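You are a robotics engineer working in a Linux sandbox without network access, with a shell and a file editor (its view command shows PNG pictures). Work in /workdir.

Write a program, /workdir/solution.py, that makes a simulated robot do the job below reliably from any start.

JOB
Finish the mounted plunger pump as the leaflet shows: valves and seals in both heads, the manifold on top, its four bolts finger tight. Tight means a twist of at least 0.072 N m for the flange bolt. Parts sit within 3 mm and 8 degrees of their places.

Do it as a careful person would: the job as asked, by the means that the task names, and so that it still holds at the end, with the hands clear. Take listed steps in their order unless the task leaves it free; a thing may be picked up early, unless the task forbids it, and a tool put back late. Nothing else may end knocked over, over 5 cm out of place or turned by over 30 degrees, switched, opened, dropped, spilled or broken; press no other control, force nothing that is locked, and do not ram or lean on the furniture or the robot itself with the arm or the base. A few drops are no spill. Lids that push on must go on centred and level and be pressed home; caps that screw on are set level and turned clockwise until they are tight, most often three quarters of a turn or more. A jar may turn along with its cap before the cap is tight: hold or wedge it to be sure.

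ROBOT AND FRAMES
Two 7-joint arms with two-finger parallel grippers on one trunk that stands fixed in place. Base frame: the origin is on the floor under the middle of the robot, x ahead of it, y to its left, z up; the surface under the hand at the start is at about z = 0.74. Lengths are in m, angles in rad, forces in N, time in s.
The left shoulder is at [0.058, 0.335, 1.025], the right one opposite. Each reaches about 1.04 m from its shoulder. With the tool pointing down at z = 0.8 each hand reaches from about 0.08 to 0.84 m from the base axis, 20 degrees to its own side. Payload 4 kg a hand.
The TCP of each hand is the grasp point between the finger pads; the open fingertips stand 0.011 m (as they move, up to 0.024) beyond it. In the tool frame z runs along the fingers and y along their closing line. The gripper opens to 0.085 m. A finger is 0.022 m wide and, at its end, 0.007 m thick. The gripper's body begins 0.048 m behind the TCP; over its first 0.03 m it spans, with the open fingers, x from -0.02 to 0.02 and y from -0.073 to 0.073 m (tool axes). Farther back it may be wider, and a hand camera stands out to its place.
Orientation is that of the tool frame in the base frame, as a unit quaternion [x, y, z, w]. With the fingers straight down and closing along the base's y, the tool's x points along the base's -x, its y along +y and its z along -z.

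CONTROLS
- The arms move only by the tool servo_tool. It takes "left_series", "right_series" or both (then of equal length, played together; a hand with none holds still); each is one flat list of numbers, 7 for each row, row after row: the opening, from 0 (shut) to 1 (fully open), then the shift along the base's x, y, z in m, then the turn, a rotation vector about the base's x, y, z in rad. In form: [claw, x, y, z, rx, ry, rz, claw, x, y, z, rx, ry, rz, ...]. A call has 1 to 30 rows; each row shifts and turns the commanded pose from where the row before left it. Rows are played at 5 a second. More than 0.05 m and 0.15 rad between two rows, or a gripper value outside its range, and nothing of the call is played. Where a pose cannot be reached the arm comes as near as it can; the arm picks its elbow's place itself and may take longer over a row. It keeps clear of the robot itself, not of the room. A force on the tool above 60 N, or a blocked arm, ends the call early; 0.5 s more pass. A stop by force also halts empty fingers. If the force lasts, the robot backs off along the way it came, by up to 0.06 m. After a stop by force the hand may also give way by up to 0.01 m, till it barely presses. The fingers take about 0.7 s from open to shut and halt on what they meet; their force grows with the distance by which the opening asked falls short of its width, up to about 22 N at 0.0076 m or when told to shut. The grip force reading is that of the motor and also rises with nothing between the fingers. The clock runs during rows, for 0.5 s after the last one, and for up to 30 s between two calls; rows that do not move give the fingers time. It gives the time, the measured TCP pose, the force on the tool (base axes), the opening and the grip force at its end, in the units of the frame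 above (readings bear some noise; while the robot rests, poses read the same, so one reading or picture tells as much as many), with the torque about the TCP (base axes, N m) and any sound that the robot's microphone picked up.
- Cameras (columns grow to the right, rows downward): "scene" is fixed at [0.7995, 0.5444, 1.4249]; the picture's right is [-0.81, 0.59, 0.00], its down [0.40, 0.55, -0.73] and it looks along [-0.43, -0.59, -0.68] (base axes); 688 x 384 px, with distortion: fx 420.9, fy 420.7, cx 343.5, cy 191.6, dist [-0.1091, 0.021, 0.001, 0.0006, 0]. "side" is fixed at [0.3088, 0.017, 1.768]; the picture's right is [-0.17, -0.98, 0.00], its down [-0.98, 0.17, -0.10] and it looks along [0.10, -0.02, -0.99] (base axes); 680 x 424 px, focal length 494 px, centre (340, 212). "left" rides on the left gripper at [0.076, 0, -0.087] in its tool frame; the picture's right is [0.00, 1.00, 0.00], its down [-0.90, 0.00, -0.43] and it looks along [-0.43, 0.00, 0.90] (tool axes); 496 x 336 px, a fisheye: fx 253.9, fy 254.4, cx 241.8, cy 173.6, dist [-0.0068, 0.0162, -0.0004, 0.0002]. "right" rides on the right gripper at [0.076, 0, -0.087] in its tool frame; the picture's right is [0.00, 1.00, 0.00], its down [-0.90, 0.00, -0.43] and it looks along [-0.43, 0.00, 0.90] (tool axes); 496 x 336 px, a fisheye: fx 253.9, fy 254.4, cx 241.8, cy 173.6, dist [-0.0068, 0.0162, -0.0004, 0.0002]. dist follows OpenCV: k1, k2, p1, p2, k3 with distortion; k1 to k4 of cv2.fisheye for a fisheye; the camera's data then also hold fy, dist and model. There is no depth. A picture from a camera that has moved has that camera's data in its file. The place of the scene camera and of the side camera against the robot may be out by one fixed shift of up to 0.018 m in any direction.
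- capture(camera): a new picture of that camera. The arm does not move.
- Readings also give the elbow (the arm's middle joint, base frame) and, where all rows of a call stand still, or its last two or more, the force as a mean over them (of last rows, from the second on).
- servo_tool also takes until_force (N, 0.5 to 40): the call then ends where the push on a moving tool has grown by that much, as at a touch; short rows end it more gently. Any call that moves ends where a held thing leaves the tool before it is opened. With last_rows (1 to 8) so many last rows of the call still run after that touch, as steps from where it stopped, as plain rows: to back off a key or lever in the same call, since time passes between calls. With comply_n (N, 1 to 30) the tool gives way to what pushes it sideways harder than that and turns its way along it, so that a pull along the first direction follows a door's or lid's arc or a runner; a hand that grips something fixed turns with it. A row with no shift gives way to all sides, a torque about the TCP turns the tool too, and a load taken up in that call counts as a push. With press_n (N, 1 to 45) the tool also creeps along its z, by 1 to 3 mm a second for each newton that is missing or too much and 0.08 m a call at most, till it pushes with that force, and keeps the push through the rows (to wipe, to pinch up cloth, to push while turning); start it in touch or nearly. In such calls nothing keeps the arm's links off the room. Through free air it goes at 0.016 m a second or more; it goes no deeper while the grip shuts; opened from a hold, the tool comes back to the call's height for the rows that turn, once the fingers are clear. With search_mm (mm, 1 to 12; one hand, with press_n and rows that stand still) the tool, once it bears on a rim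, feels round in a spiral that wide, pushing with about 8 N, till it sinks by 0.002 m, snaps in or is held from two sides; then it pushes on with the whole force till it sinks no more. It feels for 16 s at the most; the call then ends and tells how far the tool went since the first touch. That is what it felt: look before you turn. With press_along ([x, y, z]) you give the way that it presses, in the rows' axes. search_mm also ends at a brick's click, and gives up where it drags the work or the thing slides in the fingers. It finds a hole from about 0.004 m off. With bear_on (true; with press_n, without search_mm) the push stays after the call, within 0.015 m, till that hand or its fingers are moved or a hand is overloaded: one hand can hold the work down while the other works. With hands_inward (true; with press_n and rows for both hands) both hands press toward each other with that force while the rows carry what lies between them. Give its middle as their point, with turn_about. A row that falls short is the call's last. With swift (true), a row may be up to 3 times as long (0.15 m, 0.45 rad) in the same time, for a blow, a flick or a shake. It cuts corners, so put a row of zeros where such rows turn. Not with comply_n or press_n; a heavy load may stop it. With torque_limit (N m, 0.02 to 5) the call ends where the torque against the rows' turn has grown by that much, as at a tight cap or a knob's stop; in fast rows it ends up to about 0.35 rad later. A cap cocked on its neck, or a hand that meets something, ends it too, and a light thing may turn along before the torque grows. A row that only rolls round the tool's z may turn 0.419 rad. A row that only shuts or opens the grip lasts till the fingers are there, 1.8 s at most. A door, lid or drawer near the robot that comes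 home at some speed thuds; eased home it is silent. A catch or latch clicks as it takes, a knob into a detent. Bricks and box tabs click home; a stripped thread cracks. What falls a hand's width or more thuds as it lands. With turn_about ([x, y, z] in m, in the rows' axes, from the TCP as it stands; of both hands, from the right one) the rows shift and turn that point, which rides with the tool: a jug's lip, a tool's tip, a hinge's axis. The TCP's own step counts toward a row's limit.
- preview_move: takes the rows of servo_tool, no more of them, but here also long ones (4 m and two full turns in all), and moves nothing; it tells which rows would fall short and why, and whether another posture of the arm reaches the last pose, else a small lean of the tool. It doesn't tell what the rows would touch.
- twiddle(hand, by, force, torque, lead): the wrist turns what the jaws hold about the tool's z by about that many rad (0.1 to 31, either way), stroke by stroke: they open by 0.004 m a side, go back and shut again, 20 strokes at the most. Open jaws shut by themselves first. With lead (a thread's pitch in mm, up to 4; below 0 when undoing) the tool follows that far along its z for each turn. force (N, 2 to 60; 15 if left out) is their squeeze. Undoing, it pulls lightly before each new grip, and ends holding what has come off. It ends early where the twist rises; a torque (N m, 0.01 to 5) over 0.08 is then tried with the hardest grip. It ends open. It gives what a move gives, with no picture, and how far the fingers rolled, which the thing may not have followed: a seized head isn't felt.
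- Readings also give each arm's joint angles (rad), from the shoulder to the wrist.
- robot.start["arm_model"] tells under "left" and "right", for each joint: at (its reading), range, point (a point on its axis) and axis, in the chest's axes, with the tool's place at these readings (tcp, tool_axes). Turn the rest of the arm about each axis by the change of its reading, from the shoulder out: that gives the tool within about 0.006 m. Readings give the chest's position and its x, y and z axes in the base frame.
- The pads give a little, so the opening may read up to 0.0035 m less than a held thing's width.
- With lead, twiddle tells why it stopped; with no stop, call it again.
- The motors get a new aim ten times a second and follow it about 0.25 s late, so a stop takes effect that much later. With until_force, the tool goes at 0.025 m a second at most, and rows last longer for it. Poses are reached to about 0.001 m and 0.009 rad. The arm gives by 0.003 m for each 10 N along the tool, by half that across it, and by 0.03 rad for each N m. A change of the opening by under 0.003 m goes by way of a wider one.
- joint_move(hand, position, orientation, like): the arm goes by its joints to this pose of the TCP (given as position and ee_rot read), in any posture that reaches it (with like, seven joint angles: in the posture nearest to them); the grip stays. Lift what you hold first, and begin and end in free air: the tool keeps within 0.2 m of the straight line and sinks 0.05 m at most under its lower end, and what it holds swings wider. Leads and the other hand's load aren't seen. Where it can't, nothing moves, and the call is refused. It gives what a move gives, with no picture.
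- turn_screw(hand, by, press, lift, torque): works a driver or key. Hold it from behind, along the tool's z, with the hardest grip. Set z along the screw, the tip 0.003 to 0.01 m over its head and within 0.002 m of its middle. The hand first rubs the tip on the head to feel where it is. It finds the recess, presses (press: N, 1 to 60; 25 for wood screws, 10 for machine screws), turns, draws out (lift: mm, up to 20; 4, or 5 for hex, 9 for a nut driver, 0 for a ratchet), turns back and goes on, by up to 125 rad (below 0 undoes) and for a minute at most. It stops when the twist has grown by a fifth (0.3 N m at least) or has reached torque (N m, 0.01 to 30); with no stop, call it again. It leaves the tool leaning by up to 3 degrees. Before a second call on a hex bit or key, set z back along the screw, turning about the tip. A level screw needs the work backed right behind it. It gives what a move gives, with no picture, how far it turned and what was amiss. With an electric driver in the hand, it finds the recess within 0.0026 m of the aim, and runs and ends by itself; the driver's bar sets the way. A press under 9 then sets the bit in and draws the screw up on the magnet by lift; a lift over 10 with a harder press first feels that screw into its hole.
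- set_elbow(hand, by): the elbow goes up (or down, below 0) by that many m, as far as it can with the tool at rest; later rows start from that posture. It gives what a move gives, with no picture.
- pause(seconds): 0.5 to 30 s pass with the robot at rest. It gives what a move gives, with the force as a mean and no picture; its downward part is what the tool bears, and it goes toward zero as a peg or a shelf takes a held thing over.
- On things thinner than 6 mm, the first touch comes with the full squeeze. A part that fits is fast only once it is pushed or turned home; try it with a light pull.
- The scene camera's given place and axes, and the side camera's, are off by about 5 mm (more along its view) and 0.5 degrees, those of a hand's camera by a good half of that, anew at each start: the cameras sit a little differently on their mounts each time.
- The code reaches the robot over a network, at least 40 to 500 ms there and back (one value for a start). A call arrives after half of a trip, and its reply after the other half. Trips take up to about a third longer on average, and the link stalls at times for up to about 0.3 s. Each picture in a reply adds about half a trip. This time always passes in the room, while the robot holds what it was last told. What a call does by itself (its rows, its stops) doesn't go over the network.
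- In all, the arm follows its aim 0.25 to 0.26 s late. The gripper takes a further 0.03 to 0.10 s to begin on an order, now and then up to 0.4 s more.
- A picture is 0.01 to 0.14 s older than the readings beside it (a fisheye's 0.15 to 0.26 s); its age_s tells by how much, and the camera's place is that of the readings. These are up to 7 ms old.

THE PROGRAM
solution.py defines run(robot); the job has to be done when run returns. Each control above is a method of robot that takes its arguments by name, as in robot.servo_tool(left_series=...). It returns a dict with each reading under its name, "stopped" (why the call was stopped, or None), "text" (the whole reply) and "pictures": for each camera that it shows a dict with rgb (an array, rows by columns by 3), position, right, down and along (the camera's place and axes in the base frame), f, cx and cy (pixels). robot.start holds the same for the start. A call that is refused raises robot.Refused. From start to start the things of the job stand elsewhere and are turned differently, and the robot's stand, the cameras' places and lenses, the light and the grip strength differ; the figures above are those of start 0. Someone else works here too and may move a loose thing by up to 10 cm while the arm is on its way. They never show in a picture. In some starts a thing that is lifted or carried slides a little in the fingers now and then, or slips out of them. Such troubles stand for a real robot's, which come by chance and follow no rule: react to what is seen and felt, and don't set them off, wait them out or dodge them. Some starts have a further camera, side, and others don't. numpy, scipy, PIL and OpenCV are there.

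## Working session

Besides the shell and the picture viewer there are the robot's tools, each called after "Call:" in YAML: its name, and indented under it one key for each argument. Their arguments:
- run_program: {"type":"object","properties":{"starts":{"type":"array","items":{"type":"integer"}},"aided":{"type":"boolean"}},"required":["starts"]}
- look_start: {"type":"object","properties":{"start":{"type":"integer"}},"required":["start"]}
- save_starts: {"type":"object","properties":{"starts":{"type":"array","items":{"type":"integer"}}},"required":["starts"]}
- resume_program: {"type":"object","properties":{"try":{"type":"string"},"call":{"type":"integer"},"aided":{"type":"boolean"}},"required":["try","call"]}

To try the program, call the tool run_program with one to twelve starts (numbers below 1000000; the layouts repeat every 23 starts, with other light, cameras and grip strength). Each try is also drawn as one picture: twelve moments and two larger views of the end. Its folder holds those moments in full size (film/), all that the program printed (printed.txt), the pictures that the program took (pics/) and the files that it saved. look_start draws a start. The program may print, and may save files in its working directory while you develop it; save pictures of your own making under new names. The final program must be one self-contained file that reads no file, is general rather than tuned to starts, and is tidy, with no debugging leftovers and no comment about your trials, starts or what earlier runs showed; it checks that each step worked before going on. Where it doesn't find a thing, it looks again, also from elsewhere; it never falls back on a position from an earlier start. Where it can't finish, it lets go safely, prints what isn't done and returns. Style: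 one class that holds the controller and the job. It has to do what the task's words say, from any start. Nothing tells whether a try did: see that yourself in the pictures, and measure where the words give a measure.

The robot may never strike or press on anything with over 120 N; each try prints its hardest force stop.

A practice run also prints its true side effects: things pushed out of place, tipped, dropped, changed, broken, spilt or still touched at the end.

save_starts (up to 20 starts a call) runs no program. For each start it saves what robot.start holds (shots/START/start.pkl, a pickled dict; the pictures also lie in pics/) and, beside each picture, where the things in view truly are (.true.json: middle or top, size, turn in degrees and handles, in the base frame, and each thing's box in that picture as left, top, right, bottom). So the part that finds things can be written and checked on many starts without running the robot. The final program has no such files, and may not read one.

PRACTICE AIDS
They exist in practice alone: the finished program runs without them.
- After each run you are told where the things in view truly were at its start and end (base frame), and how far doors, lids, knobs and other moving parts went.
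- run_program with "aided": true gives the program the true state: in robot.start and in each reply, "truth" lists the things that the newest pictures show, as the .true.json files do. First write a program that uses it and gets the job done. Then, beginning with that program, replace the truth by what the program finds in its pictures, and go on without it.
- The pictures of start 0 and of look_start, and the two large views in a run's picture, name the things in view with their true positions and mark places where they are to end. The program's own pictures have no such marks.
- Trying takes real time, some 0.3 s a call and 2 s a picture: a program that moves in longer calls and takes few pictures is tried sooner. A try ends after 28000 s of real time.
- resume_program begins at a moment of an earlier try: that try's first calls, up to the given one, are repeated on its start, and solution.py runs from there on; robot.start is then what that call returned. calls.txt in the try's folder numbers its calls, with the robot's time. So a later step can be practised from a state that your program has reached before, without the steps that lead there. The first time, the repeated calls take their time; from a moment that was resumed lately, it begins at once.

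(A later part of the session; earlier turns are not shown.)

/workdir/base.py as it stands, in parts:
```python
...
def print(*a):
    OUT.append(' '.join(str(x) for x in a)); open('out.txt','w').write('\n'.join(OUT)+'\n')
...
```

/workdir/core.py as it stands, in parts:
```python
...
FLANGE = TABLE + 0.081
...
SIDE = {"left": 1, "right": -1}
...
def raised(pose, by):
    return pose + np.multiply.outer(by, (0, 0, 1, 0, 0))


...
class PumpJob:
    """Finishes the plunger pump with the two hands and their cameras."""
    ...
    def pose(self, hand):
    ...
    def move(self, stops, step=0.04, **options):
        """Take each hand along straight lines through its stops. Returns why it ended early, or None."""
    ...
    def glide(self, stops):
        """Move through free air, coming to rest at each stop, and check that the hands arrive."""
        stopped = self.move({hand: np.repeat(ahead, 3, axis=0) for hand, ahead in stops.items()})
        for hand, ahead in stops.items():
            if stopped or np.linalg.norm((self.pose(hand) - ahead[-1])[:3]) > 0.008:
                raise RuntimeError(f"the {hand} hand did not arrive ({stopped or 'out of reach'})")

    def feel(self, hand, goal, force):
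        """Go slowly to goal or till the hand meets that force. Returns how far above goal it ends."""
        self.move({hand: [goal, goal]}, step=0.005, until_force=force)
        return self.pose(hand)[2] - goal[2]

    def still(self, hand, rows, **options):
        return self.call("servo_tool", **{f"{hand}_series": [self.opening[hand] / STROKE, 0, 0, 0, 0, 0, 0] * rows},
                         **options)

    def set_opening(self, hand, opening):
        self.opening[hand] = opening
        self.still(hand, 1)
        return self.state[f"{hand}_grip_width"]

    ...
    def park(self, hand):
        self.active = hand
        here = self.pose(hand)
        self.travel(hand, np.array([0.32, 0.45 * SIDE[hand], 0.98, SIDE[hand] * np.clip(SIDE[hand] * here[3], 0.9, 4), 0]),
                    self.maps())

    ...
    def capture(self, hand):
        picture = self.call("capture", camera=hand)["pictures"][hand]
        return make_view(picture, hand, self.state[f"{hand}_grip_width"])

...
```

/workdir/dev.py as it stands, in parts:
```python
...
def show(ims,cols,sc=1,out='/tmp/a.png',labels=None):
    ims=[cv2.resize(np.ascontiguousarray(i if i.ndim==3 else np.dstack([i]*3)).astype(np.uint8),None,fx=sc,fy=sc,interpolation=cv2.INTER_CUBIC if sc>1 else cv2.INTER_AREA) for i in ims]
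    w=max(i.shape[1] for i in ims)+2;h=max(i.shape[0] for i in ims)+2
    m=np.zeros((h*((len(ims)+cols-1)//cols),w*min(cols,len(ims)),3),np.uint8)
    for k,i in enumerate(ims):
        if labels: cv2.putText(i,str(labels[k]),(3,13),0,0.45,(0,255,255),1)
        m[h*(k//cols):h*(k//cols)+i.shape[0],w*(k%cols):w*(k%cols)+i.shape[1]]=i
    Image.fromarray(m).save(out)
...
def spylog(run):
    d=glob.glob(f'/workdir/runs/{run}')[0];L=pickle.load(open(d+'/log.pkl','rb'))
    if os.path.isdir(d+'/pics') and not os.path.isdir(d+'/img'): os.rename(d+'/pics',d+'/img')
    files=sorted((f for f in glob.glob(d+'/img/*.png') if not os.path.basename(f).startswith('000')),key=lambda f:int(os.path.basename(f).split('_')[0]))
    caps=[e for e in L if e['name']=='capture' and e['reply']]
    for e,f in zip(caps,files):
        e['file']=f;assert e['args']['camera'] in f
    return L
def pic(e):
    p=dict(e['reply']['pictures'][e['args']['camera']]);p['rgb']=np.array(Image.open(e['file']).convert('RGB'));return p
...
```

Call:
run_program:
  starts: [115,120,122,126]
  aided: true

```text
start 115: the program ran to its end; ended at 1039 s after 545 calls; force stops 0; side effects: none; picture: runs/010_start115/film.png
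truly, at the start (base frame, m): blue suction valve middle [0.551, 0.252, 0.75], turned 137.0 degrees; white delivery valve middle [0.609, 0.136, 0.75], turned -57.0 degrees; black port seal middle [0.47, 0.291, 0.753], turned -95.0 degrees; blue suction valve middle [0.306, 0.046, 0.75], turned -126.0 degrees; white delivery valve middle [0.354, 0.091, 0.75], turned 103.0 degrees; black port seal middle [0.474, 0.337, 0.753], turned -95.0 degrees; delivery manifold middle [0.335, -0.169, 0.764], turned -95.0 degrees; flange bolt middle [0.527, -0.221, 0.761], turned 31.0 degrees; flange bolt middle [0.634, -0.093, 0.761], turned 6.0 degrees; flange bolt middle [0.655, -0.04, 0.761], turned 166.0 degrees; flange bolt middle [0.49, -0.155, 0.761], turned -121.0 degrees; drilled bolt block middle [0.455, -0.25, 0.754], turned -90.0 degrees; red valve dish middle [0.432, 0.317, 0.746], turned -95.0 degrees; pump leaflet middle [0.81, -0.043, 0.873], turned -91.0 degrees
truly, at the end (base frame, m): blue suction valve middle [0.525, 0.171, 0.803], turned 134.0 degrees; white delivery valve middle [0.525, -0.071, 0.822], turned -21.0 degrees; black port seal middle [0.525, 0.172, 0.823], turned -84.0 degrees; blue suction valve middle [0.525, -0.071, 0.803], turned -127.0 degrees; white delivery valve middle [0.525, 0.171, 0.822], turned 123.0 degrees; black port seal middle [0.526, -0.07, 0.823], turned -87.0 degrees; delivery manifold middle [0.525, 0.033, 0.845], turned -90.0 degrees; flange bolt middle [0.552, 0.171, 0.833], turned 17.0 degrees; flange bolt middle [0.552, -0.071, 0.833], turned -14.0 degrees; flange bolt middle [0.498, -0.071, 0.833], turned 150.0 degrees; flange bolt middle [0.498, 0.171, 0.833], turned -153.0 degrees; red valve dish middle [0.431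, 0.317, 0.746], turned -96.0 degrees; drilled bolt block middle [0.455, -0.25, 0.754], turned -90.0 degrees
[ 1035.1] The pump is finished.

start 120: the program ran to its end; ended at 877 s after 403 calls; force stops 0; side effects: none; picture: runs/010_start120/film.png
truly, at the start (base frame, m): blue suction valve middle [0.408, 0.131, 0.75], turned -76.0 degrees; white delivery valve middle [0.548, 0.23, 0.75], turned -83.0 degrees; black port seal middle [0.485, 0.267, 0.753], turned -90.0 degrees; blue suction valve middle [0.415, 0.165, 0.75], turned 96.0 degrees; white delivery valve middle [0.514, 0.172, 0.75], turned 115.0 degrees; black port seal middle [0.485, 0.313, 0.753], turned -90.0 degrees; delivery manifold middle [0.299, 0.066, 0.764], turned -88.0 degrees; flange bolt middle [0.337, -0.194, 0.761], turned -11.0 degrees; flange bolt middle [0.445, -0.154, 0.761], turned 57.0 degrees; flange bolt middle [0.574, -0.198, 0.761], turned -133.0 degrees; flange bolt middle [0.308, -0.423, 0.761], turned -63.0 degrees; drilled bolt block middle [0.455, -0.3, 0.754], turned -90.0 degrees; red valve dish middle [0.445, 0.29, 0.746], turned -90.0 degrees; pump leaflet middle [0.75, 0.118, 0.873], turned -110.0 degrees
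truly, at the end (base frame, m): blue suction valve middle [0.525, -0.121, 0.803], turned -78.0 degrees; white delivery valve middle [0.525, -0.121, 0.822], turned -82.0 degrees; black port seal middle [0.525, -0.121, 0.823], turned -90.0 degrees; blue suction valve middle [0.525, 0.121, 0.803], turned 96.0 degrees; white delivery valve middle [0.525, 0.121, 0.822], turned 134.0 degrees; black port seal middle [0.525, 0.121, 0.823], turned -87.0 degrees; delivery manifold middle [0.525, -0.017, 0.845], turned -90.0 degrees; flange bolt middle [0.552, -0.121, 0.833], turned -7.0 degrees; flange bolt middle [0.498, -0.121, 0.833], turned 50.0 degrees; flange bolt middle [0.498, 0.121, 0.833], turned -142.0 degrees; flange bolt middle [0.552, 0.121, 0.833], turned -97.0 degrees; drilled bolt block middle [0.455, -0.3, 0.754], turned -90.0 degrees; red valve dish middle [0.445, 0.29, 0.746], turned -90.0 degrees
[  873.0] The pump is finished.

start 122: the program ran to its end; ended at 13 s after 18 calls; force stops 0; side effects: none; picture: runs/010_start122/film.png
truly, at the start (base frame, m): blue suction valve middle [0.545, 0.405, 0.75], turned -56.0 degrees; white delivery valve middle [0.514, 0.15, 0.75], turned 47.0 degrees; black port seal middle [0.595, 0.269, 0.753], turned -94.0 degrees; blue suction valve middle [0.584, 0.152, 0.75], turned -62.0 degrees; white delivery valve middle [0.52, 0.096, 0.75], turned 133.0 degrees; black port seal middle [0.598, 0.315, 0.753], turned -94.0 degrees; delivery manifold middle [0.393, 0.02, 0.764], turned -91.0 degrees; flange bolt middle [0.524, -0.116, 0.761], turned 42.0 degrees; flange bolt middle [0.471, -0.361, 0.761], turned -110.0 degrees; flange bolt middle [0.472, -0.041, 0.761], turned 123.0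 degrees; flange bolt middle [0.522, -0.169, 0.761], turned -132.0 degrees; drilled bolt block middle [0.555, -0.3, 0.754], turned -90.0 degrees; red valve dish middle [0.556, 0.295, 0.746], turned -94.0 degrees; pump leaflet middle [0.771, 0.132, 0.873], turned -87.0 degrees
truly, at the end (base frame, m): blue suction valve middle [0.545, 0.405, 0.75], turned -56.0 degrees; white delivery valve middle [0.514, 0.15, 0.75], turned 47.0 degrees; black port seal middle [0.595, 0.269, 0.753], turned -94.0 degrees; blue suction valve middle [0.584, 0.152, 0.75], turned -62.0 degrees; white delivery valve middle [0.52, 0.096, 0.75], turned 133.0 degrees; black port seal middle [0.598, 0.315, 0.753], turned -94.0 degrees; delivery manifold middle [0.393, 0.02, 0.764], turned -91.0 degrees; flange bolt middle [0.524, -0.116, 0.761], turned 42.0 degrees; flange bolt middle [0.471, -0.361, 0.761], turned -110.0 degrees; flange bolt middle [0.472, -0.041, 0.761], turned 123.0 degrees; flange bolt middle [0.522, -0.169, 0.761], turned -132.0 degrees; red valve dish middle [0.556, 0.295, 0.746], turned -94.0 degrees; pump leaflet middle [0.771, 0.132, 0.873], turned -87.0 degrees; drilled bolt block middle [0.555, -0.3, 0.754], turned -90.0 degrees
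^^^^^^^^^^^^^^^^^^^^^^^^^^^^^^^^^^^^^^^^^^^^^^^^^^^^^^^^^^^^^^^^^^^^^^^^^^^^^^^^^^^^^^^^^^^
                self.maps())
                ^^^^^^^^^^^^
  File "solution.py", line 848, in travel
    raise RuntimeError(f"the {hand} hand finds no free way")
RuntimeError: the right hand finds no free way

start 126: the program ran to its end; ended at 850 s after 359 calls; force stops 0; side effects: none; picture: runs/010_start126/film.png
truly, at the start (base frame, m): blue suction valve middle [0.301, 0.281, 0.75], turned 38.0 degrees; white delivery valve middle [0.405, 0.249, 0.753], turned 46.0 degrees; black port seal middle [0.485, 0.167, 0.753], turned -90.0 degrees; blue suction valve middle [0.281, 0.055, 0.75], turned 92.0 degrees; white delivery valve middle [0.63, 0.285, 0.75], turned -9.0 degrees; black port seal middle [0.485, 0.213, 0.753], turned -90.0 degrees; delivery manifold middle [0.355, -0.104, 0.764], turned -92.0 degrees; flange bolt middle [0.353, -0.417, 0.761], turned 109.0 degrees; flange bolt middle [0.414, -0.305, 0.761], turned 160.0 degrees; flange bolt middle [0.576, -0.224, 0.761], turned 93.0 degrees; flange bolt middle [0.463, -0.312, 0.761], turned 105.0 degrees; red valve dish middle [0.445, 0.19, 0.746], turned -90.0 degrees; drilled bolt block middle [0.455, -0.4, 0.754], turned -90.0 degrees; pump leaflet middle [0.753, -0.076, 0.873], turned -81.0 degrees
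truly, at the end (base frame, m): blue suction valve middle [0.525, 0.021, 0.803], turned 37.0 degrees; white delivery valve middle [0.525, 0.021, 0.822], turned 50.0 degrees; black port seal middle [0.525, -0.221, 0.823], turned -89.0 degrees; blue suction valve middle [0.525, -0.221, 0.803], turned 91.0 degrees; white delivery valve middle [0.525, -0.221, 0.822], turned -5.0 degrees; black port seal middle [0.524, 0.022, 0.824], turned -90.0 degrees; delivery manifold middle [0.424, -0.158, 0.812], turned -121.0 degrees; flange bolt middle [0.353, -0.417, 0.761], turned 109.0 degrees; flange bolt middle [0.404, -0.33, 0.745], turned 176.0 degrees; flange bolt middle [0.576, -0.224, 0.761], turned 93.0 degrees; flange bolt middle [0.463, -0.312, 0.761], turned 105.0 degrees; drilled bolt block middle [0.455, -0.4, 0.754], turned -90.0 degrees
[  817.0] Not finished: a manifold is not fitted.
```

```bash
cd /workdir; du -sh runs/010_start115; grep -v "stroke \|plan \|at pick\|width" runs/010_start115/out.txt | cut -c1-250; grep "stroke " runs/010_start115/out.txt | awk 'NR<=3 || NR>=11 && NR<=14' | cut -c1-220; head -12 runs/010_start122/out.txt | cut -c1-200
```

```text
46M	runs/010_start115
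[   13.9] pump [ 0.5245  0.051   0.821  -0.0175] 0.68
[   13.9] leaflet [ 0.714 -0.044  0.74   0.   ] 0.96
[   56.5] pump [5.244e-01 5.040e-02 8.210e-01 3.000e-04] [array([ 0.1, -0.4, -1.1, -0.8, -1. , -0.6]), array([ 1.4,  2. , -0.7, -2.8,  2.1,  0.6])] [82, 87, 45, 51, 0, 89, 79, 36, 75, 30, 41, 79, 44, 41, 55, 44, 41, 39, 47, 55, 34, 46]
[   56.5] block [ 0.454  -0.2505  0.768   0.    ] 0.74
[   56.5] dish [0.4345 0.3165 0.753  0.    ] 0.72
[   56.5] manifold [ 0.3355 -0.153   0.764  -0.1047] 0.63
[   56.5] parts white [0.608 0.136] 0.95 white [0.353 0.091] 0.93 blue [0.55  0.252] 0.87 bolt [ 0.49  -0.155] 0.75 bolt [ 0.654 -0.04 ] 0.74 blue [0.305 0.046] 0.74 bolt [ 0.633 -0.094] 0.73 bolt [ 0.526 -0.221] 0.70 seal [0.47  0.289] 0.65 seal [0.
[   83.4] located blue [ 0.3051  0.0464  0.761  -0.    ]
[   85.2] hover [-0.4  0.4 -0.   0. ]
[   96.2] insert [ 0.6 -0.6  1.1  8.6 -1.8]
[  101.5] seated blue [ 0.3 -0.7 -0.4 -0.3]
[  110.0] located blue [ 0.5514  0.2524  0.7608 -0.    ]
[  111.8] hover [-0.3 -0.6  0.   0. ]
[  121.4] insert [ 1.1  0.  -0.8 -0.6 -1.3]
[  126.7] seated blue None
[  132.7] located white [ 0.6091  0.136   0.7606 -0.    ]
[  134.6] hover [ 0.2  0.2  0.  -0. ]
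[  145.2] insert [ 0.  -0.3  0.   5.4 -0.2]
[  150.5] seated white [-0.2  0.2  0.9 -0.3]
[  156.3] located white [ 0.3529  0.0909  0.7603 -0.    ]
[  158.1] hover [0.1 0.9 0.  0. ]
[  162.3] Trying again: the white delivery valve is not between the fingers.
[  185.5] block [ 0.454  -0.2505  0.768   0.    ] 0.74
[  185.5] dish [0.4345 0.318  0.753  0.    ] 0.71
[  185.5] manifold [ 0.3355 -0.153   0.764  -0.1047] 0.6
[  185.5] parts white [0.402 0.146] 0.93 bolt [ 0.654 -0.04 ] 0.69 bolt [ 0.526 -0.222] 0.69 bolt [ 0.633 -0.094] 0.68 bolt [ 0.489 -0.155] 0.67 seal [0.47 0.29] 0.51 seal [0.473 0.336] 0.48 white [ 0.696 -0.545] 0.40 seal [ 0.339 -0.301] 0.39 white 
[  226.6] block [ 0.454  -0.2505  0.768   0.    ] 0.74
[  226.6] dish [0.433 0.315 0.753 0.   ] 0.73
[  226.6] manifold [ 0.3355 -0.153   0.764  -0.1047] 0.62
[  226.6] parts white [0.402 0.146] 0.94 bolt [ 0.654 -0.04 ] 0.73 bolt [ 0.633 -0.094] 0.72 bolt [ 0.526 -0.221] 0.71 bolt [ 0.49  -0.155] 0.70 seal [0.47 0.29] 0.64 seal [0.474 0.336] 0.58 white [ 0.696 -0.545] 0.40 seal [ 0.339 -0.301] 0.39 bolt [
[  251.6] located white [ 4.031e-01  1.463e-01  7.594e-01 -1.000e-04]
[  253.4] hover [0.1 0.  0.  0.1]
[  262.6] insert [-0.3  0.1  9.1  0.6 -1.1]
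[  267.8] search [ -0.2  -2.5   1.3   0.6 -11.1] stopped in row 3 (left hand): it sank and bears again, or is held from two sides; the commanded pose is now the measured one
[  273.0] seated white [ 0.3  0.5 -0.  -0.3]
[  278.8] located seal [ 0.4739  0.3369  0.7548 -0.    ]
[  281.1] hover [-0.1  0.   0.  -0. ]
[  292.3] insert [0.1 0.1 9.2 2.1 2.6]
[  299.9] search [ 0.8 -0.  -0.8 -4.9  4.8] stopped in row 3 (left hand): it sank and bears again, or is held from two sides; the commanded pose is now the measured one
[  305.1] seated seal [-0.5 -0.5 -2.  -0.3]
[  311.7] located seal [4.694e-01 2.912e-01 7.556e-01 3.000e-04]
[  313.9] hover [-0.2  0.4 -0.  -0.3]
[  323.7] insert [-0.5  0.8 -0.9  4.4 -3.8]
[  329.0] seated seal [-0.1  0.5  0.1 -0.3]
[  338.1] located manifold [ 0.336  -0.1517  0.7639 -0.0855]
[  347.4] Trying again: the right hand did not arrive (stopped in row 11 (right hand): the held thing left the tool; the commanded pose is now the measured one).
[  368.1] block [ 0.454  -0.2505  0.768   0.    ] 0.74
[  368.1] dish [0.433  0.3165 0.753  0.    ] 0.71
[  368.1] manifold [ 0.337  -0.153   0.764  -0.0349] 0.57
[  368.1] parts bolt [ 0.526 -0.222] 0.70 bolt [ 0.654 -0.04 ] 0.69 bolt [ 0.49  -0.155] 0.69 bolt [ 0.633 -0.094] 0.68 seal [ 0.352 -0.3  ] 0.40 white [ 0.698 -0.545] 0.38 white [ 0.714 -0.244] 0.37 bolt [0.494 0.098] 0.35 bolt [ 0.494 -0.013] 0.34 
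[  389.1] located manifold [ 0.338  -0.1511  0.7639 -0.0253]
[  398.2] Trying again: the right hand did not arrive (stopped in row 7 (right hand): the held thing left the tool; the commanded pose is now the measured one).
[  417.6] block [ 0.454  -0.2505  0.768   0.    ] 0.75
[  417.6] dish [0.4315 0.315  0.753  0.    ] 0.71
[  417.6] manifold [ 0.334  -0.153   0.764  -0.0524] 0.55
[  417.6] parts bolt [ 0.527 -0.222] 0.69 bolt [ 0.654 -0.04 ] 0.69 bolt [ 0.633 -0.094] 0.68 bolt [ 0.489 -0.155] 0.67 white [ 0.696 -0.546] 0.42 bolt [0.494 0.098] 0.37 white [ 0.714 -0.244] 0.36 seal [ 0.347 -0.3  ] 0.35 bolt [ 0.688 -0.53 ] 0.34 
[  438.4] located manifold [ 0.3351 -0.1509  0.7639 -0.0447]
[  447.8] Trying again: the right hand did not arrive (stopped in row 8 (right hand): the held thing left the tool; the commanded pose is now the measured one).
[  467.2] block [ 0.454  -0.2505  0.768   0.    ] 0.75
[  467.2] dish [0.433  0.3165 0.753  0.    ] 0.71
[  467.2] manifold [ 0.3355 -0.153   0.764  -0.0175] 0.58
[  467.2] parts bolt [ 0.633 -0.094] 0.71 bolt [ 0.526 -0.222] 0.69 bolt [ 0.654 -0.04 ] 0.66 bolt [ 0.49  -0.155] 0.66 white [ 0.695 -0.545] 0.40 bolt [0.494 0.098] 0.36 white [ 0.714 -0.244] 0.35 bolt [ 0.687 -0.529] 0.33 seal [ 0.357 -0.251] 0.33 
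[  489.6] located manifold [ 0.3377 -0.1513  0.7639 -0.0135]
[  503.4] insert [ 0.1  0.   5.9  2.6 -0. ]
[  514.6] search [1.8 0.1 0.6 5.4 2.8] stopped in row 3 (right hand): it sank and bears again, or is held from two sides; the commanded pose is now the measured one
[  533.7] seated manifold [ 1.2  1.4  0.2 -0.1]
[  538.4] located bolt [ 0.633  -0.0933  0.7827  0.6876]
[  540.5] hover [ -0.8  -0.3  -0.  -65.1]
[  549.9] insert [ 0.4 -0.2  1.4 -6.3 -1.5]
[  555.2] seated bolt [-1.200e+00 -5.000e-01 -1.000e+00  6.275e+02]
[  559.7] located bolt [ 0.6551 -0.04    0.782   0.2661]
[  562.0] hover [-0.6 -0.8 -0.  -5.1]
[  572.3] insert [ 0.7 -0.1 -0.3 -4.2 -2.8]
[  578.3] seated bolt [  0.    0.6   0.9 268.8]
[  585.0] located bolt [ 0.5257 -0.2215  0.7815  0.9569]
[  587.1] hover [ 4.000e-01 -4.000e-01 -0.000e+00 -9.743e+02]
[  598.9] insert [ 0.6  0.4 -1.9 -8.6  4.3]
[  604.2] seated bolt [  0.2   0.    0.4 136.1]
[  610.9] located bolt [ 0.4904 -0.1548  0.782   0.5949]
[  613.4] hover None
[  624.6] insert [-1.  -1.2 -1.3 -2.7 -3.6]
[  630.0] seated bolt [  0.    0.1   0.7 -24.4]
[  630.0] strokes right [ 0.552 -0.071  0.856 -0.419  0.   ] 3.14 1.27
[  728.7] strokes right [ 0.497 -0.071  0.856  0.269  0.   ] 3.14 1.26
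[  833.5] strokes left [0.551 0.171 0.856 3.278 0.   ] 3.14 1.22
[  937.0] strokes left [0.497 0.171 0.856 3.117 0.   ] 3.14 1.22
[ 1035.1] The pump is finished.
[  640.2] stroke -3.15 3.1 0.0147 [0.07, -0.06, 0.0] [1.2, -1.0, 0.2] [ 0.7 -0.4 -0.4] None
[  647.9] stroke -3.15 6.3 0.0147 [0.03, -0.1, -0.03] [3.3, -1.4, -0.9] [ 1.2 -0.6 -0.9] None
[  655.2] stroke -3.15 9.4 0.0149 [-0.01, -0.09, 0.01] [2.2, -5.8, -0.2] [ 1.5 -0.5 -2.5] None
[  719.7] stroke -3.15 34.6 0.0129 [-0.02, -0.07, -0.02] [2.0, -3.2, -0.3] [ 1.  -0.4 -6.9] None
[  727.7] stroke -2.97 37.6 0.0131 [-0.04, 0.0, -0.05] [-1.9, -0.6, 0.2] [ 0.9 -0.1 -6.8] stopped in row 9 (right hand): the torque grew by the amount asked; the commanded pose is now the measured one
[  743.2] stroke -3.14 3.1 0.015 [0.04, -0.01, 0.0] [-0.3, -0.2, -3.8] [ 1.3  0.2 -0.5] None
[  751.2] stroke -3.15 6.3 0.0148 [0.03, -0.05, -0.01] [3.1, -1.4, -0.1] [ 1.5  0.2 -1.2] None
[   13.2] pump [ 0.619  -0.0015  0.821  -0.0175] 0.58
[   13.2] leaflet [ 0.23  -0.492  0.74   0.   ] 0.92
[   13.2] Not finished: the right hand finds no free way.
[   13.2] Traceback (most recent call last):
  File "solution.py", line 1152, in run
    try: _run(spy)
         ~~~~^^^^^
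  File "solution.py", line 1117, in run
    PumpJob(robot).run()
    ~~~~~~~~~~~~~~~~~~^^
  File "solution.py", line 1113, in run
    self.park(self.active)
```

```bash
cd /workdir; grep -v "stroke \|at pick\|width\|block\|dish" runs/010_start126/out.txt | cut -c1-200 | sed -n '1,200p' | grep -n -A22 "plan manifold" | head -34; grep "seated\|search\|Try" runs/010_start120/out.txt | cut -c1-170
```

```text
46:[  287.2] plan manifold 4.1 [ 0.35  -0.149  0.75  -1.623 -0.384] {'hand': 'right', 'tilt': -0.384, 'turn': -1.571, 'offset': 0.062, 'depth': 0.014, 'opening': 0.029, 'cost': 3.36}
47-[  302.2] located manifold [ 0.3549 -0.0864  0.7639 -0.0429]
48:[  302.2] plan manifold 3.83 [ 0.352 -0.148  0.75  -1.614 -0.384] {'hand': 'right', 'tilt': -0.384, 'turn': -1.571, 'offset': 0.062, 'depth': 0.014, 'opening': 0.029, 'cost': 3.36}
49-[  318.1] Trying again: the right hand did not arrive (stopped in row 15 (right hand): the held thing left the tool; the commanded pose is now the measured one).
50-[  341.3] manifold [ 0.3685 -0.36    0.764   1.2566] 0.19
51-[  341.3] parts bolt [ 0.575 -0.223] 0.73 bolt [ 0.461 -0.311] 0.71 bolt [ 0.352 -0.416] 0.66 bolt [ 0.381 -0.211] 0.46 bolt [ 0.495 -0.151] 0.39 white [ 0.23  -0.307] 0.38 bolt [0.233 0.131] 0.34 whi
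52-[  385.6] manifold [ 0.367  -0.36    0.764   1.2566] 0.18
53-[  385.6] parts bolt [ 0.575 -0.223] 0.74 bolt [ 0.462 -0.311] 0.70 bolt [ 0.352 -0.416] 0.66 bolt [ 0.382 -0.211] 0.43 bolt [ 0.495 -0.151] 0.38 white [ 0.23  -0.307] 0.36 bolt [0.233 0.131] 0.34 bol
54-[  418.2] manifold [ 0.3685 -0.441   0.764  -1.2741] 0.18
55-[  418.2] parts bolt [ 0.575 -0.223] 0.73 bolt [ 0.462 -0.311] 0.70 bolt [ 0.351 -0.418] 0.60 bolt [ 0.382 -0.211] 0.43 bolt [ 0.495 -0.151] 0.37 white [ 0.23  -0.307] 0.36 white [ 0.23  -0.424] 0.36 
56-[  418.2] Trying again: no manifold can be reached.
57-[  462.9] manifold [ 0.3685 -0.3645  0.764   1.2741] 0.19
58-[  462.9] parts bolt [ 0.461 -0.311] 0.73 bolt [ 0.576 -0.224] 0.73 bolt [ 0.351 -0.416] 0.65 bolt [ 0.381 -0.211] 0.44 white [ 0.231 -0.308] 0.38 bolt [ 0.496 -0.151] 0.36 white [ 0.689 -0.286] 0.35 
59-[  506.3] manifold [ 0.3685 -0.3645  0.764   1.2741] 0.18
60-[  506.3] parts bolt [ 0.575 -0.223] 0.71 bolt [ 0.462 -0.311] 0.71 bolt [ 0.351 -0.416] 0.65 bolt [ 0.382 -0.211] 0.40 white [ 0.231 -0.308] 0.36 bolt [ 0.494 -0.162] 0.35 bolt [0.233 0.132] 0.35 bol
61-[  541.3] manifold [ 0.3685 -0.435   0.764  -1.3265] 0.18
62-[  541.3] parts bolt [ 0.575 -0.223] 0.70 bolt [ 0.462 -0.311] 0.70 bolt [ 0.352 -0.418] 0.62 bolt [ 0.382 -0.211] 0.40 white [ 0.231 -0.308] 0.36 bolt [ 0.494 -0.162] 0.35 white [ 0.23  -0.427] 0.35 
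63-[  541.3] Trying again: no manifold can be reached.
64-[  587.7] manifold [ 0.3685 -0.363   0.764   1.2566] 0.19
65-[  587.7] parts bolt [ 0.575 -0.223] 0.75 bolt [ 0.461 -0.311] 0.72 bolt [ 0.351 -0.416] 0.67 bolt [ 0.381 -0.211] 0.41 bolt [ 0.495 -0.15 ] 0.41 white [ 0.231 -0.308] 0.40 bolt [0.233 0.134] 0.34 bol
66-[  632.2] manifold [ 0.3685 -0.363   0.764   1.2566] 0.18
67-[  632.2] parts bolt [ 0.575 -0.223] 0.72 bolt [ 0.462 -0.311] 0.72 bolt [ 0.352 -0.416] 0.69 bolt [ 0.495 -0.15 ] 0.40 white [ 0.231 -0.308] 0.38 bolt [ 0.382 -0.211] 0.38 bolt [0.233 0.134] 0.34 bol
68-[  667.0] manifold [ 0.3685 -0.444   0.764  -1.2566] 0.18
69-[  667.0] parts bolt [ 0.575 -0.223] 0.72 bolt [ 0.462 -0.312] 0.72 bolt [ 0.352 -0.416] 0.63 bolt [ 0.495 -0.15 ] 0.39 white [ 0.231 -0.308] 0.38 bolt [ 0.382 -0.211] 0.38 white [ 0.23  -0.425] 0.36 
70-[  667.0] Trying again: no manifold can be reached.
[  115.4] seated blue [ 0.8 -0.   0.3 -0.1]
[  141.9] seated blue [-0.6 -1.3 -0.1 -0.1]
[  174.9] search [  0.7  -0.3   2.2   7.9 -12. ] stopped in row 3 (left hand): it sank and bears again, or is held from two sides; the commanded pose is now the measured 
[  192.2] search [ 0.6 -0.3  2.  21.3 -9.6] None
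[  198.9] seated white None
[  226.1] seated white [-0.2 -0.5  0.3 -0.2]
[  255.0] seated seal [-0.1 -0.1 -1.  -0.2]
[  284.8] search [ 0.3  1.7 -0.4 -2.3 -9.1] stopped in row 3 (left hand): it sank and bears again, or is held from two sides; the commanded pose is now the measured one
[  291.0] seated seal [-0.9  0.1 -0.4 -0.2]
[  331.5] seated manifold [-0.1  1.2  0.3 -0.4]
[  357.3] seated bolt [ 3.000e-01 -0.000e+00 -8.000e-01  7.149e+02]
[  390.8] seated bolt [ 5.000e-01 -0.000e+00 -0.000e+00  6.917e+02]
[  419.2] seated bolt [ 0.4 -0.6 -0.8 81.4]
[  451.5] seated bolt [-1.100e+00 -1.000e-01 -1.600e+00  4.471e+02]
```

```bash
cd /workdir; cat > lv.py <<'EOF'
import sys,dev,numpy as np
from scipy.spatial.transform import Rotation
np.set_printoptions(precision=1,suppress=True,linewidth=250)
def tip(r,h):
    A=Rotation.from_quat(r[h+'_ee_rot']).as_matrix();return np.array(r[h+'_position'])+.024*A[:,2],np.degrees([np.arctan2(-A[0,1],A[1,1]),np.arctan2(-A[2,0],-A[2,2])])
def view(run,t0,t1,name=None):
    L=dev.spylog(run);t=0;last=None
    for e in L:
        r=e['reply'] or {};t=r.get('time_s',t);a=e['args']
        h=a.get('camera') or a.get('hand') or ('left' if 'left_series' in a else 'right')
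        if 'time_s' in r: last=r
        if not t0<=t<=t1: continue
        p,o=tip(last,h);s=f"{e['n']} {t:.1f} {e.get('who','')[:26]} {h[0]}"
        if e['name']!='capture':
            s+=f" n{len(a.get(h+'_series',[]))//7} {p*1000} {o} w{r[h+'_grip_width']*1000:.1f} g{r[h+'_grasp_force']:.0f} F{np.array(r[h+'_wrist_force'])} T{np.array(r[h+'_wrist_torque'])*100} {(r['stopped'] or '')[8:62]}"
            s+=''.join(' |'+l for l in r['text'].split('\n') if 'sound' in l or 'heard' in l)
        T=[x for x in r.get('truth') or [] if (name in x['name'] if name else x['size'][0]<.03)]
        if T:
            x=min(T,key=lambda x:np.linalg.norm(np.array(x['centre'])-p));s+=f" || {x['name'][:5]} {(np.array(x['centre'])*1000).round().astype(int)} y{x['yaw']:.0f} t{x['tilt']}"
        print(s)
if __name__=='__main__': view(sys.argv[1],float(sys.argv[2]),float(sys.argv[3]),*sys.argv[4:])
EOF
python3 lv.py 010_start115 338 350 manif; python3 lv.py 010_start115 392 400 manif;python3 lv.py 010_start115 442 450 manif; python3 lv.py 010_start115 493 517 manif; echo; python3 lv.py 010_start126 305 322 manif; echo;  python3 lv.py 010_start120 298 316 manif
```

```text
201 338.1 move<glide<travel<look<loc r n9 [ 313.4 -361.3  834.7] [-96.   0.] w33.7 g0 F[-0.1  0.   0.7] T[1. 1. 4.]  || deliv [ 335 -169  764] y-95 t0
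202 338.1 capture<look<locate<fit r || deliv [ 335 -169  764] y-95 t0
203 340.6 move<glide<travel<pick<fit r n7 [ 331.6 -188.9  794.3] [-94.6   0.1] w29.0 g0 F[ 1.9 -0.1 -0.2] T[-2.  1. -3.]  || deliv [ 335 -169  764] y-95 t0
204 340.6 capture<pick<fit r || deliv [ 335 -169  764] y-95 t0
205 343.4 move<feel<pick<fit r n10 [ 333.5 -189.4  750.4] [-95.1   0.1] w29.0 g0 F[-0.3 -0.1  0.1] T[-3.  0.  1.]  || deliv [ 335 -169  764] y-95 t0
206 344.4 still<set_opening<pick<fit r n1 [ 333.3 -189.3  750.3] [-95.1  -0.3] w15.0 g25 F[-0.7 -1.6  0.3] T[-20.   2.  -2.]  || deliv [ 335 -169  764] y-95 t0
207 344.4 capture<pick<fit r || deliv [ 335 -169  764] y-95 t0
208 347.4 move<glide<travel<insert<f r n20 [ 368.8 -153.5  870.6] [-94.1  -0. ] w0.0 g20 F[-0.4 -0.1  0.2] T[ 5. -6. -1.] in row 11 (right hand): the held thing left the tool;  || deliv [ 338 -169  764] y-92 t0
209 348.6 still<set_opening<release< r n1 [ 369.2 -153.7  870.6] [-94.1  -0. ] w34.2 g0 F[-0.3 -0.3  0.6] T[-3.  4.  3.]  || deliv [ 338 -169  764] y-92 t0
235 394.8 move<feel<pick<fit r n11 [ 337.4 -188.2  749.8] [-91.5  -0.1] w28.8 g0 F[-0.5  0.3  0.1] T[-3. -3.  2.]  || deliv [ 338 -169  764] y-92 t0
236 396.0 still<set_opening<pick<fit r n1 [ 337.6 -188.5  749.6] [-91.5  -0.1] w15.0 g24 F[-0.1  0.6 -0.1] T[-5. -2. -1.]  || deliv [ 338 -169  764] y-92 t0
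237 396.0 capture<pick<fit r || deliv [ 338 -169  764] y-92 t0
238 398.2 move<glide<travel<insert<f r n20 [ 337.2 -188.2  847.8] [-91.5  -0.4] w0.0 g20 F[-0.4 -0.7  0.9] T[  2. -11.   0.] in row 7 (right hand): the held thing left the tool; t || deliv [ 335 -169  764] y-93 t0
239 399.4 still<set_opening<release< r n1 [ 336.9 -188.3  847.5] [-91.5  -0.4] w33.7 g0 F[ 0.7 -0.7 -0.2] T[0. 0. 0.]  || deliv [ 335 -169  764] y-93 t0
265 444.1 move<feel<pick<fit r n11 [ 333.3 -189.9  749.1] [-92.3   0.3] w28.5 g0 F[0.3 0.4 0.7] T[ 0. -3.  1.]  || deliv [ 335 -169  764] y-93 t0
266 445.4 still<set_opening<pick<fit r n1 [ 333.6 -189.8  749.4] [-92.4   0.3] w14.9 g25 F[-0.1 -1.  -1.3] T[20. -2.  1.]  || deliv [ 335 -169  764] y-93 t0
267 445.4 capture<pick<fit r || deliv [ 335 -169  764] y-93 t0
268 447.8 move<glide<travel<insert<f r n20 [ 334.1 -188.9  871.5] [-92.4  -0. ] w0.1 g20 F[-0.4  0.6  0.3] T[ 2. -5.  2.] in row 8 (right hand): the held thing left the tool; t || deliv [ 338 -169  764] y-91 t0
269 449.0 still<set_opening<release< r n1 [ 334.  -188.9  871.5] [-92.4  -0. ] w34.2 g0 F[-0.3 -0.2  0.3] T[ 0.  1. -3.]  || deliv [ 338 -169  764] y-91 t0
295 495.1 move<feel<pick<fit r n11 [ 337.  -190.6  750.8] [-91.    0.1] w28.8 g0 F[-0.9 -0.5 -0.3] T[0. 1. 0.]  || deliv [ 338 -169  764] y-91 t0
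296 496.4 still<set_opening<pick<fit r n1 [ 337.1 -190.6  750.9] [-90.9   0.2] w14.8 g25 F[1.1 0.4 0.5] T[-1. -8.  1.]  || deliv [ 338 -169  764] y-91 t0
297 496.4 capture<pick<fit r || deliv [ 338 -169  764] y-91 t0
298 501.3 move<glide<travel<insert<f r n20 [524.9  10.7 852.5] [-89.8  -0.1] w14.8 g25 F[-0.4 -0.4 -4.7] T[-1. -2.  0.]  || deliv [525  32 866] y-90 t0
299 501.3 capture<insert<fit r || deliv [525  32 866] y-90 t0
300 503.4 move<feel<insert<fit r n6 [524.5  12.4 836.9] [-89.8  -0. ] w14.8 g25 F[ 0.7  1.  -3.1] T[-8.  1.  4.] in row 6 (right hand): the force on the tool changed b || deliv [524  34 850] y-90 t0
301 514.6 still<insert<fit r n3 [526.3  12.4 831.6] [-89.7   0.2] w14.8 g24 F[-0.2 -1.3 -2.7] T[16. -1. -4.] in row 3 (right hand): it sank and bears again, or is  || deliv [526  34 845] y-90 t0
302 514.6 capture<insert<fit r || deliv [526  34 845] y-90 t0
303 515.8 still<set_opening<release< r n1 [526.3  12.5 831.8] [-89.7   0.2] w21.1 g0 F[ 0.1 -0.6 -0.5] T[ 0.  2. -1.]  || deliv [526  34 845] y-90 t0

161 308.9 move<glide<travel<pick<fit r n6 [ 351.5 -148.5  804.7] [-92.5 -21.9] w28.8 g0 F[ 0.3 -0.1  1.8] T[-1.  4.  1.]  || deliv [ 355 -104  764] y-92 t0
162 308.9 capture<pick<fit r || deliv [ 355 -104  764] y-92 t0
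163 312.5 move<feel<pick<fit r n12 [ 353.4 -148.6  749.8] [-92.4 -22.4] w28.4 g0 F[ 0.  -0.2  0.3] T[ 1. -2.  1.]  || deliv [ 355 -104  764] y-92 t0
164 313.9 still<set_opening<pick<fit r n1 [ 353.3 -148.7  749.9] [-92.4 -22.3] w16.4 g24 F[-0.1 -0.2  0.5] T[ 5. -9. -1.]  || deliv [ 355 -104  764] y-92 t0
165 313.9 capture<pick<fit r || deliv [ 355 -104  764] y-92 t0
166 318.1 move<glide<travel<insert<f r n18 [ 516.5 -159.7  872.3] [-89.9 -22.2] w0.0 g20 F[-0.4  0.   0.1] T[ 0. -6. -3.] in row 15 (right hand): the held thing left the tool;  || deliv [ 435 -137  814] y-115 t153
167 319.5 still<set_opening<release< r n1 [ 516.2 -159.5  872.1] [-89.9 -22.2] w34.2 g0 F[ 1.1 -0.7  0.6] T[ 2. -2. -2.]  || deliv [ 424 -158  812] y-121 t90

155 299.5 move<glide<travel<look<loc l n9 [297.7  45.  833.7] [91.9  0.2] w30.5 g0 F[0.4 0.4 0.1] T[ 0. -2. -1.]  || deliv [299  66 764] y-88 t0
156 299.5 capture<look<locate<fit l || deliv [299  66 764] y-88 t0
157 301.7 move<glide<travel<pick<fit l n3 [298.1  46.1 796. ] [91.5  0.1] w29.3 g0 F[ 0.  -0.4 -0.1] T[-2.  3.  0.]  || deliv [299  66 764] y-88 t0
158 301.7 capture<pick<fit l || deliv [299  66 764] y-88 t0
159 305.1 move<feel<pick<fit l n11 [298.2  43.1 749.9] [91.5  0.1] w29.3 g0 F[ 0.1  0.2 -0.1] T[ 1. -2.  2.]  || deliv [299  66 764] y-88 t0
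160 306.5 still<set_opening<pick<fit l n1 [298.5  43.2 750.1] [91.5  0.2] w14.9 g22 F[ 1.3  0.1 -0.1] T[ -4. -14.   5.]  || deliv [298  66 764] y-89 t0
161 306.5 capture<pick<fit l || deliv [298  66 764] y-89 t0
162 311.8 move<glide<travel<insert<f l n20 [525.8 -39.3 855.3] [90.  -0.2] w14.9 g23 F[ 0.2  0.6 -4.8] T[-2.  0.  4.]  || deliv [526 -17 869] y-90 t0
163 311.8 capture<insert<fit l || deliv [526 -17 869] y-90 t0
164 314.2 move<feel<insert<fit l n6 [524.8 -39.  831. ] [90.  -0.2] w14.9 g23 F[-0.3  0.  -2.2] T[8. 5. 4.]  || deliv [525 -16 845] y-90 t0
165 314.2 capture<insert<fit l || deliv [525 -16 845] y-90 t0
166 315.9 still<set_opening<release< l n1 [524.9 -39.1 831.4] [90.  -0.2] w21.3 g0 F[0.5 0.6 0.5] T[-4.  2. -1.]  || deliv [525 -16 845] y-90 t0
```

```bash
cd /workdir; python3 - <<'EOF'
import dev,numpy as np
L=dev.spylog('010_start115')
for n in(208,238,268): print(L[n]['reply']['text'][:400],[k for k in L[n]['reply'] if not k.startswith(('left','right','chest'))]);print(np.reshape(L[n]['args']['right_series'],(-1,7))[:9,1:4].round(3).tolist())
M=dev.spylog('010_start126');print(M[166]['reply']['text'],M[167]['reply']['text']);print(np.reshape(M[166]['args']['right_series'],(-1,7))[:,1:4].round(3).tolist())
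ims=[dev.pic(L[n])['rgb'] for n in(207,237,267,297,299)]+[dev.pic(M[165])['rgb']]
dev.show(ims,3,1)
EOF
cat runs/010_start115/printed.txt | head -5; ls runs/010_start115
```

```text
right joints allow a turn about the tool's z of: [5.411, -3.491]
stopped in row 11 (right hand): the held thing left the tool; the commanded pose is now the measured one ['stopped', 'text', 'time_s', 'stopped in row 11 (right hand)', 'truth', 'pictures']
[[-0.0, 0.0, 0.028], [0.0, 0.0, 0.028], [0.0, 0.0, 0.0], [0.0, 0.0, 0.0], [0.0, 0.0, 0.032], [0.0, 0.0, 0.032], [0.0, 0.0, 0.0], [0.0, 0.0, 0.0], [0.027, 0.029, 0.0]]
right joints allow a turn about the tool's z of: [5.585, -3.491]
stopped in row 7 (right hand): the held thing left the tool; the commanded pose is now the measured one ['stopped', 'text', 'time_s', 'stopped in row 7 (right hand)', 'truth', 'pictures']
[[0.0, -0.0, 0.028], [0.0, 0.0, 0.028], [0.0, 0.0, 0.0], [0.0, 0.0, 0.0], [0.0, 0.0, 0.032], [0.0, 0.0, 0.032], [0.0, 0.0, 0.0], [0.0, 0.0, 0.0], [0.027, 0.029, 0.0]]
right joints allow a turn about the tool's z of: [5.585, -1.92]
stopped in row 8 (right hand): the held thing left the tool; the commanded pose is now the measured one ['stopped', 'text', 'time_s', 'stopped in row 8 (right hand)', 'truth', 'pictures']
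[[-0.0, 0.0, 0.029], [0.0, 0.0, 0.029], [0.0, 0.0, 0.0], [0.0, 0.0, 0.0], [0.0, 0.0, 0.031], [0.0, 0.0, 0.031], [0.0, 0.0, 0.0], [0.0, 0.0, 0.0], [0.027, 0.029, 0.0]]
right joints allow a turn about the tool's z of: [5.236, -2.618]
stopped in row 15 (right hand): the held thing left the tool; the commanded pose is now the measured one right joints allow a turn about the tool's z of: [5.236, -2.618]
[[0.0, -0.0, 0.028], [0.0, 0.0, 0.028], [0.0, 0.0, 0.0], [0.0, 0.0, 0.0], [0.0, 0.0, 0.032], [0.0, 0.0, 0.032], [0.0, 0.0, 0.0], [0.0, 0.0, 0.0], [0.034, -0.003, 0.0], [0.034, -0.003, 0.0], [0.034, -0.003, 0.0], [0.034, -0.003, 0.0], [0.034, -0.003, 0.0], [0.0, 0.0, 0.0], [0.0, 0.0, 0.0], [0.0, 0.0, -0.015], [0.0, 0.0, 0.0], [0.0, 0.0, 0.0]]
[ 1035.1] The pump is finished.
calls.txt
film
film.png
img
log.pkl
out.txt
printed.txt
solution.py
```

View /tmp/a.png

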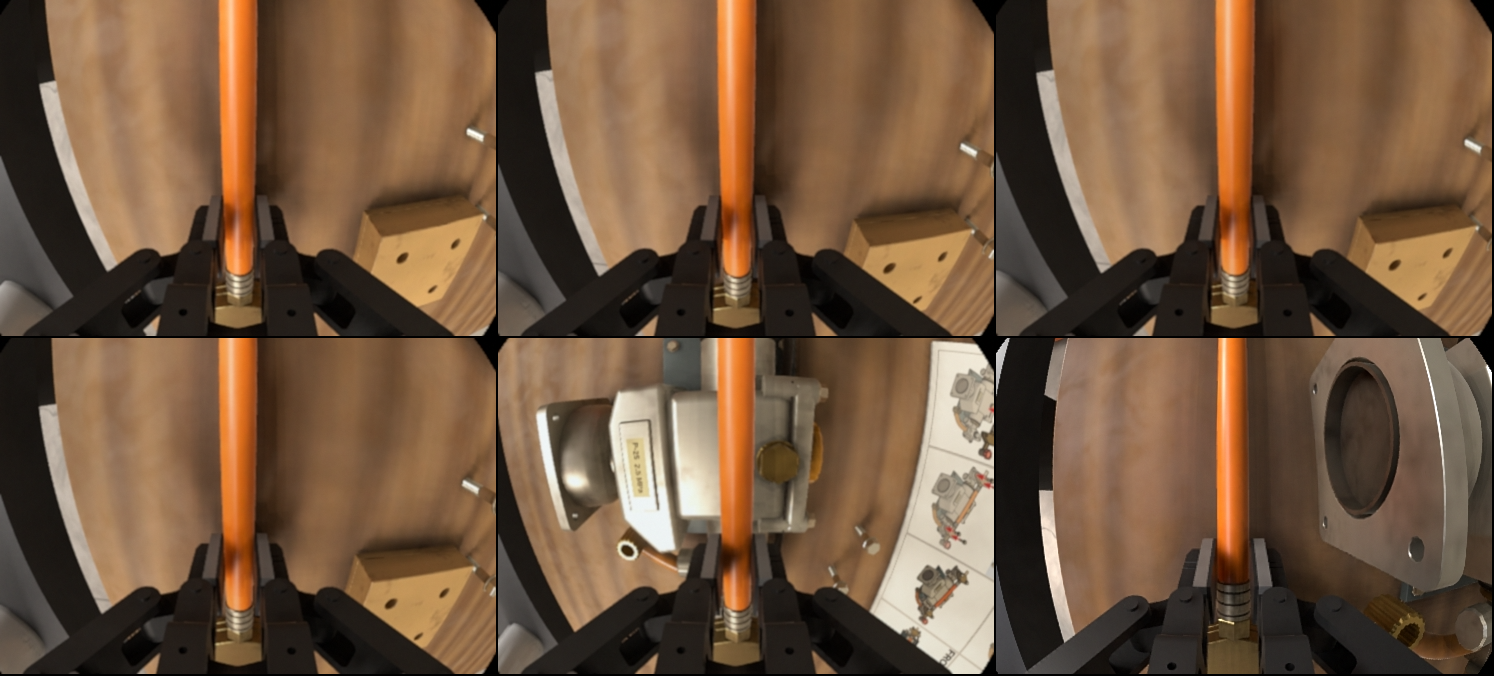

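```bash
cd /workdir; cat > ex1.py <<'EOF'
def tr(robot,name):
    return [t for t in robot.truth if name in t['name']]
def run(robot):
    J=PumpJob(robot)
    J.fixed.append(Record(kind='pump',pose=np.array([.525,{115:.05}.get(0,0),FLANGE,0])));J.fixed.pop()
    t=[t for t in robot.truth0 if 'manif' in t['name']][0]
    h='left' if t['centre'][1]>0 else 'right';J.active='left' if h=='right' else 'right';J.park(J.active);J.active=h
    first=True
    for k in range(20):
        depth,step=[(.014,.032),(.014,.008),(.021,.032),(.021,.008)][k%4]
        c=np.array(t['centre'][:2]);a=np.radians(t['yaw']);u=np.array([np.cos(a),np.sin(a)])
        p=np.r_[c+(.038-.0155)*u,.764-depth,SIDE[h]*((SIDE[h]*a)%np.pi),0]
        J.opening[h]=.029
        if first: J.glide({h:[raised(p,.2)]});J.capture(h);first=False
        J.glide({h:[raised(p,.05)]});J.move({h:[p,p]},step=.015);J.set_opening(h,0.)
        o=[]
        for goal in(raised(p,.056),raised(p,.12),raised(p,.12)+[-.03,0,0,0,0],raised(p,.12),raised(p,.004)):
            st=J.move({h:[goal]},step=step);t=tr(robot,'manif')[0];q=J.pose(h)
            o.append(f"{np.round((np.array(t['centre'])-q[:3])*1000).astype(int)} t{t['tilt']} w{J.state[h+'_grip_width']*1000:.1f}"+(f' LOST {st[8:18]} at {q[2]:.3f}' if st else ''))
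            if st: break
        if not st: J.feel(h,p,3)
        print(depth,step,*o)
        J.set_opening(h,.029);J.still(h,3);t=tr(robot,'manif')[0]
        J.move({h:[raised(J.pose(h),.03)]})
        if t['tilt']>5: break
EOF
cat core.py ex1.py hook.py > solution.py
```

```text
(no output)
```

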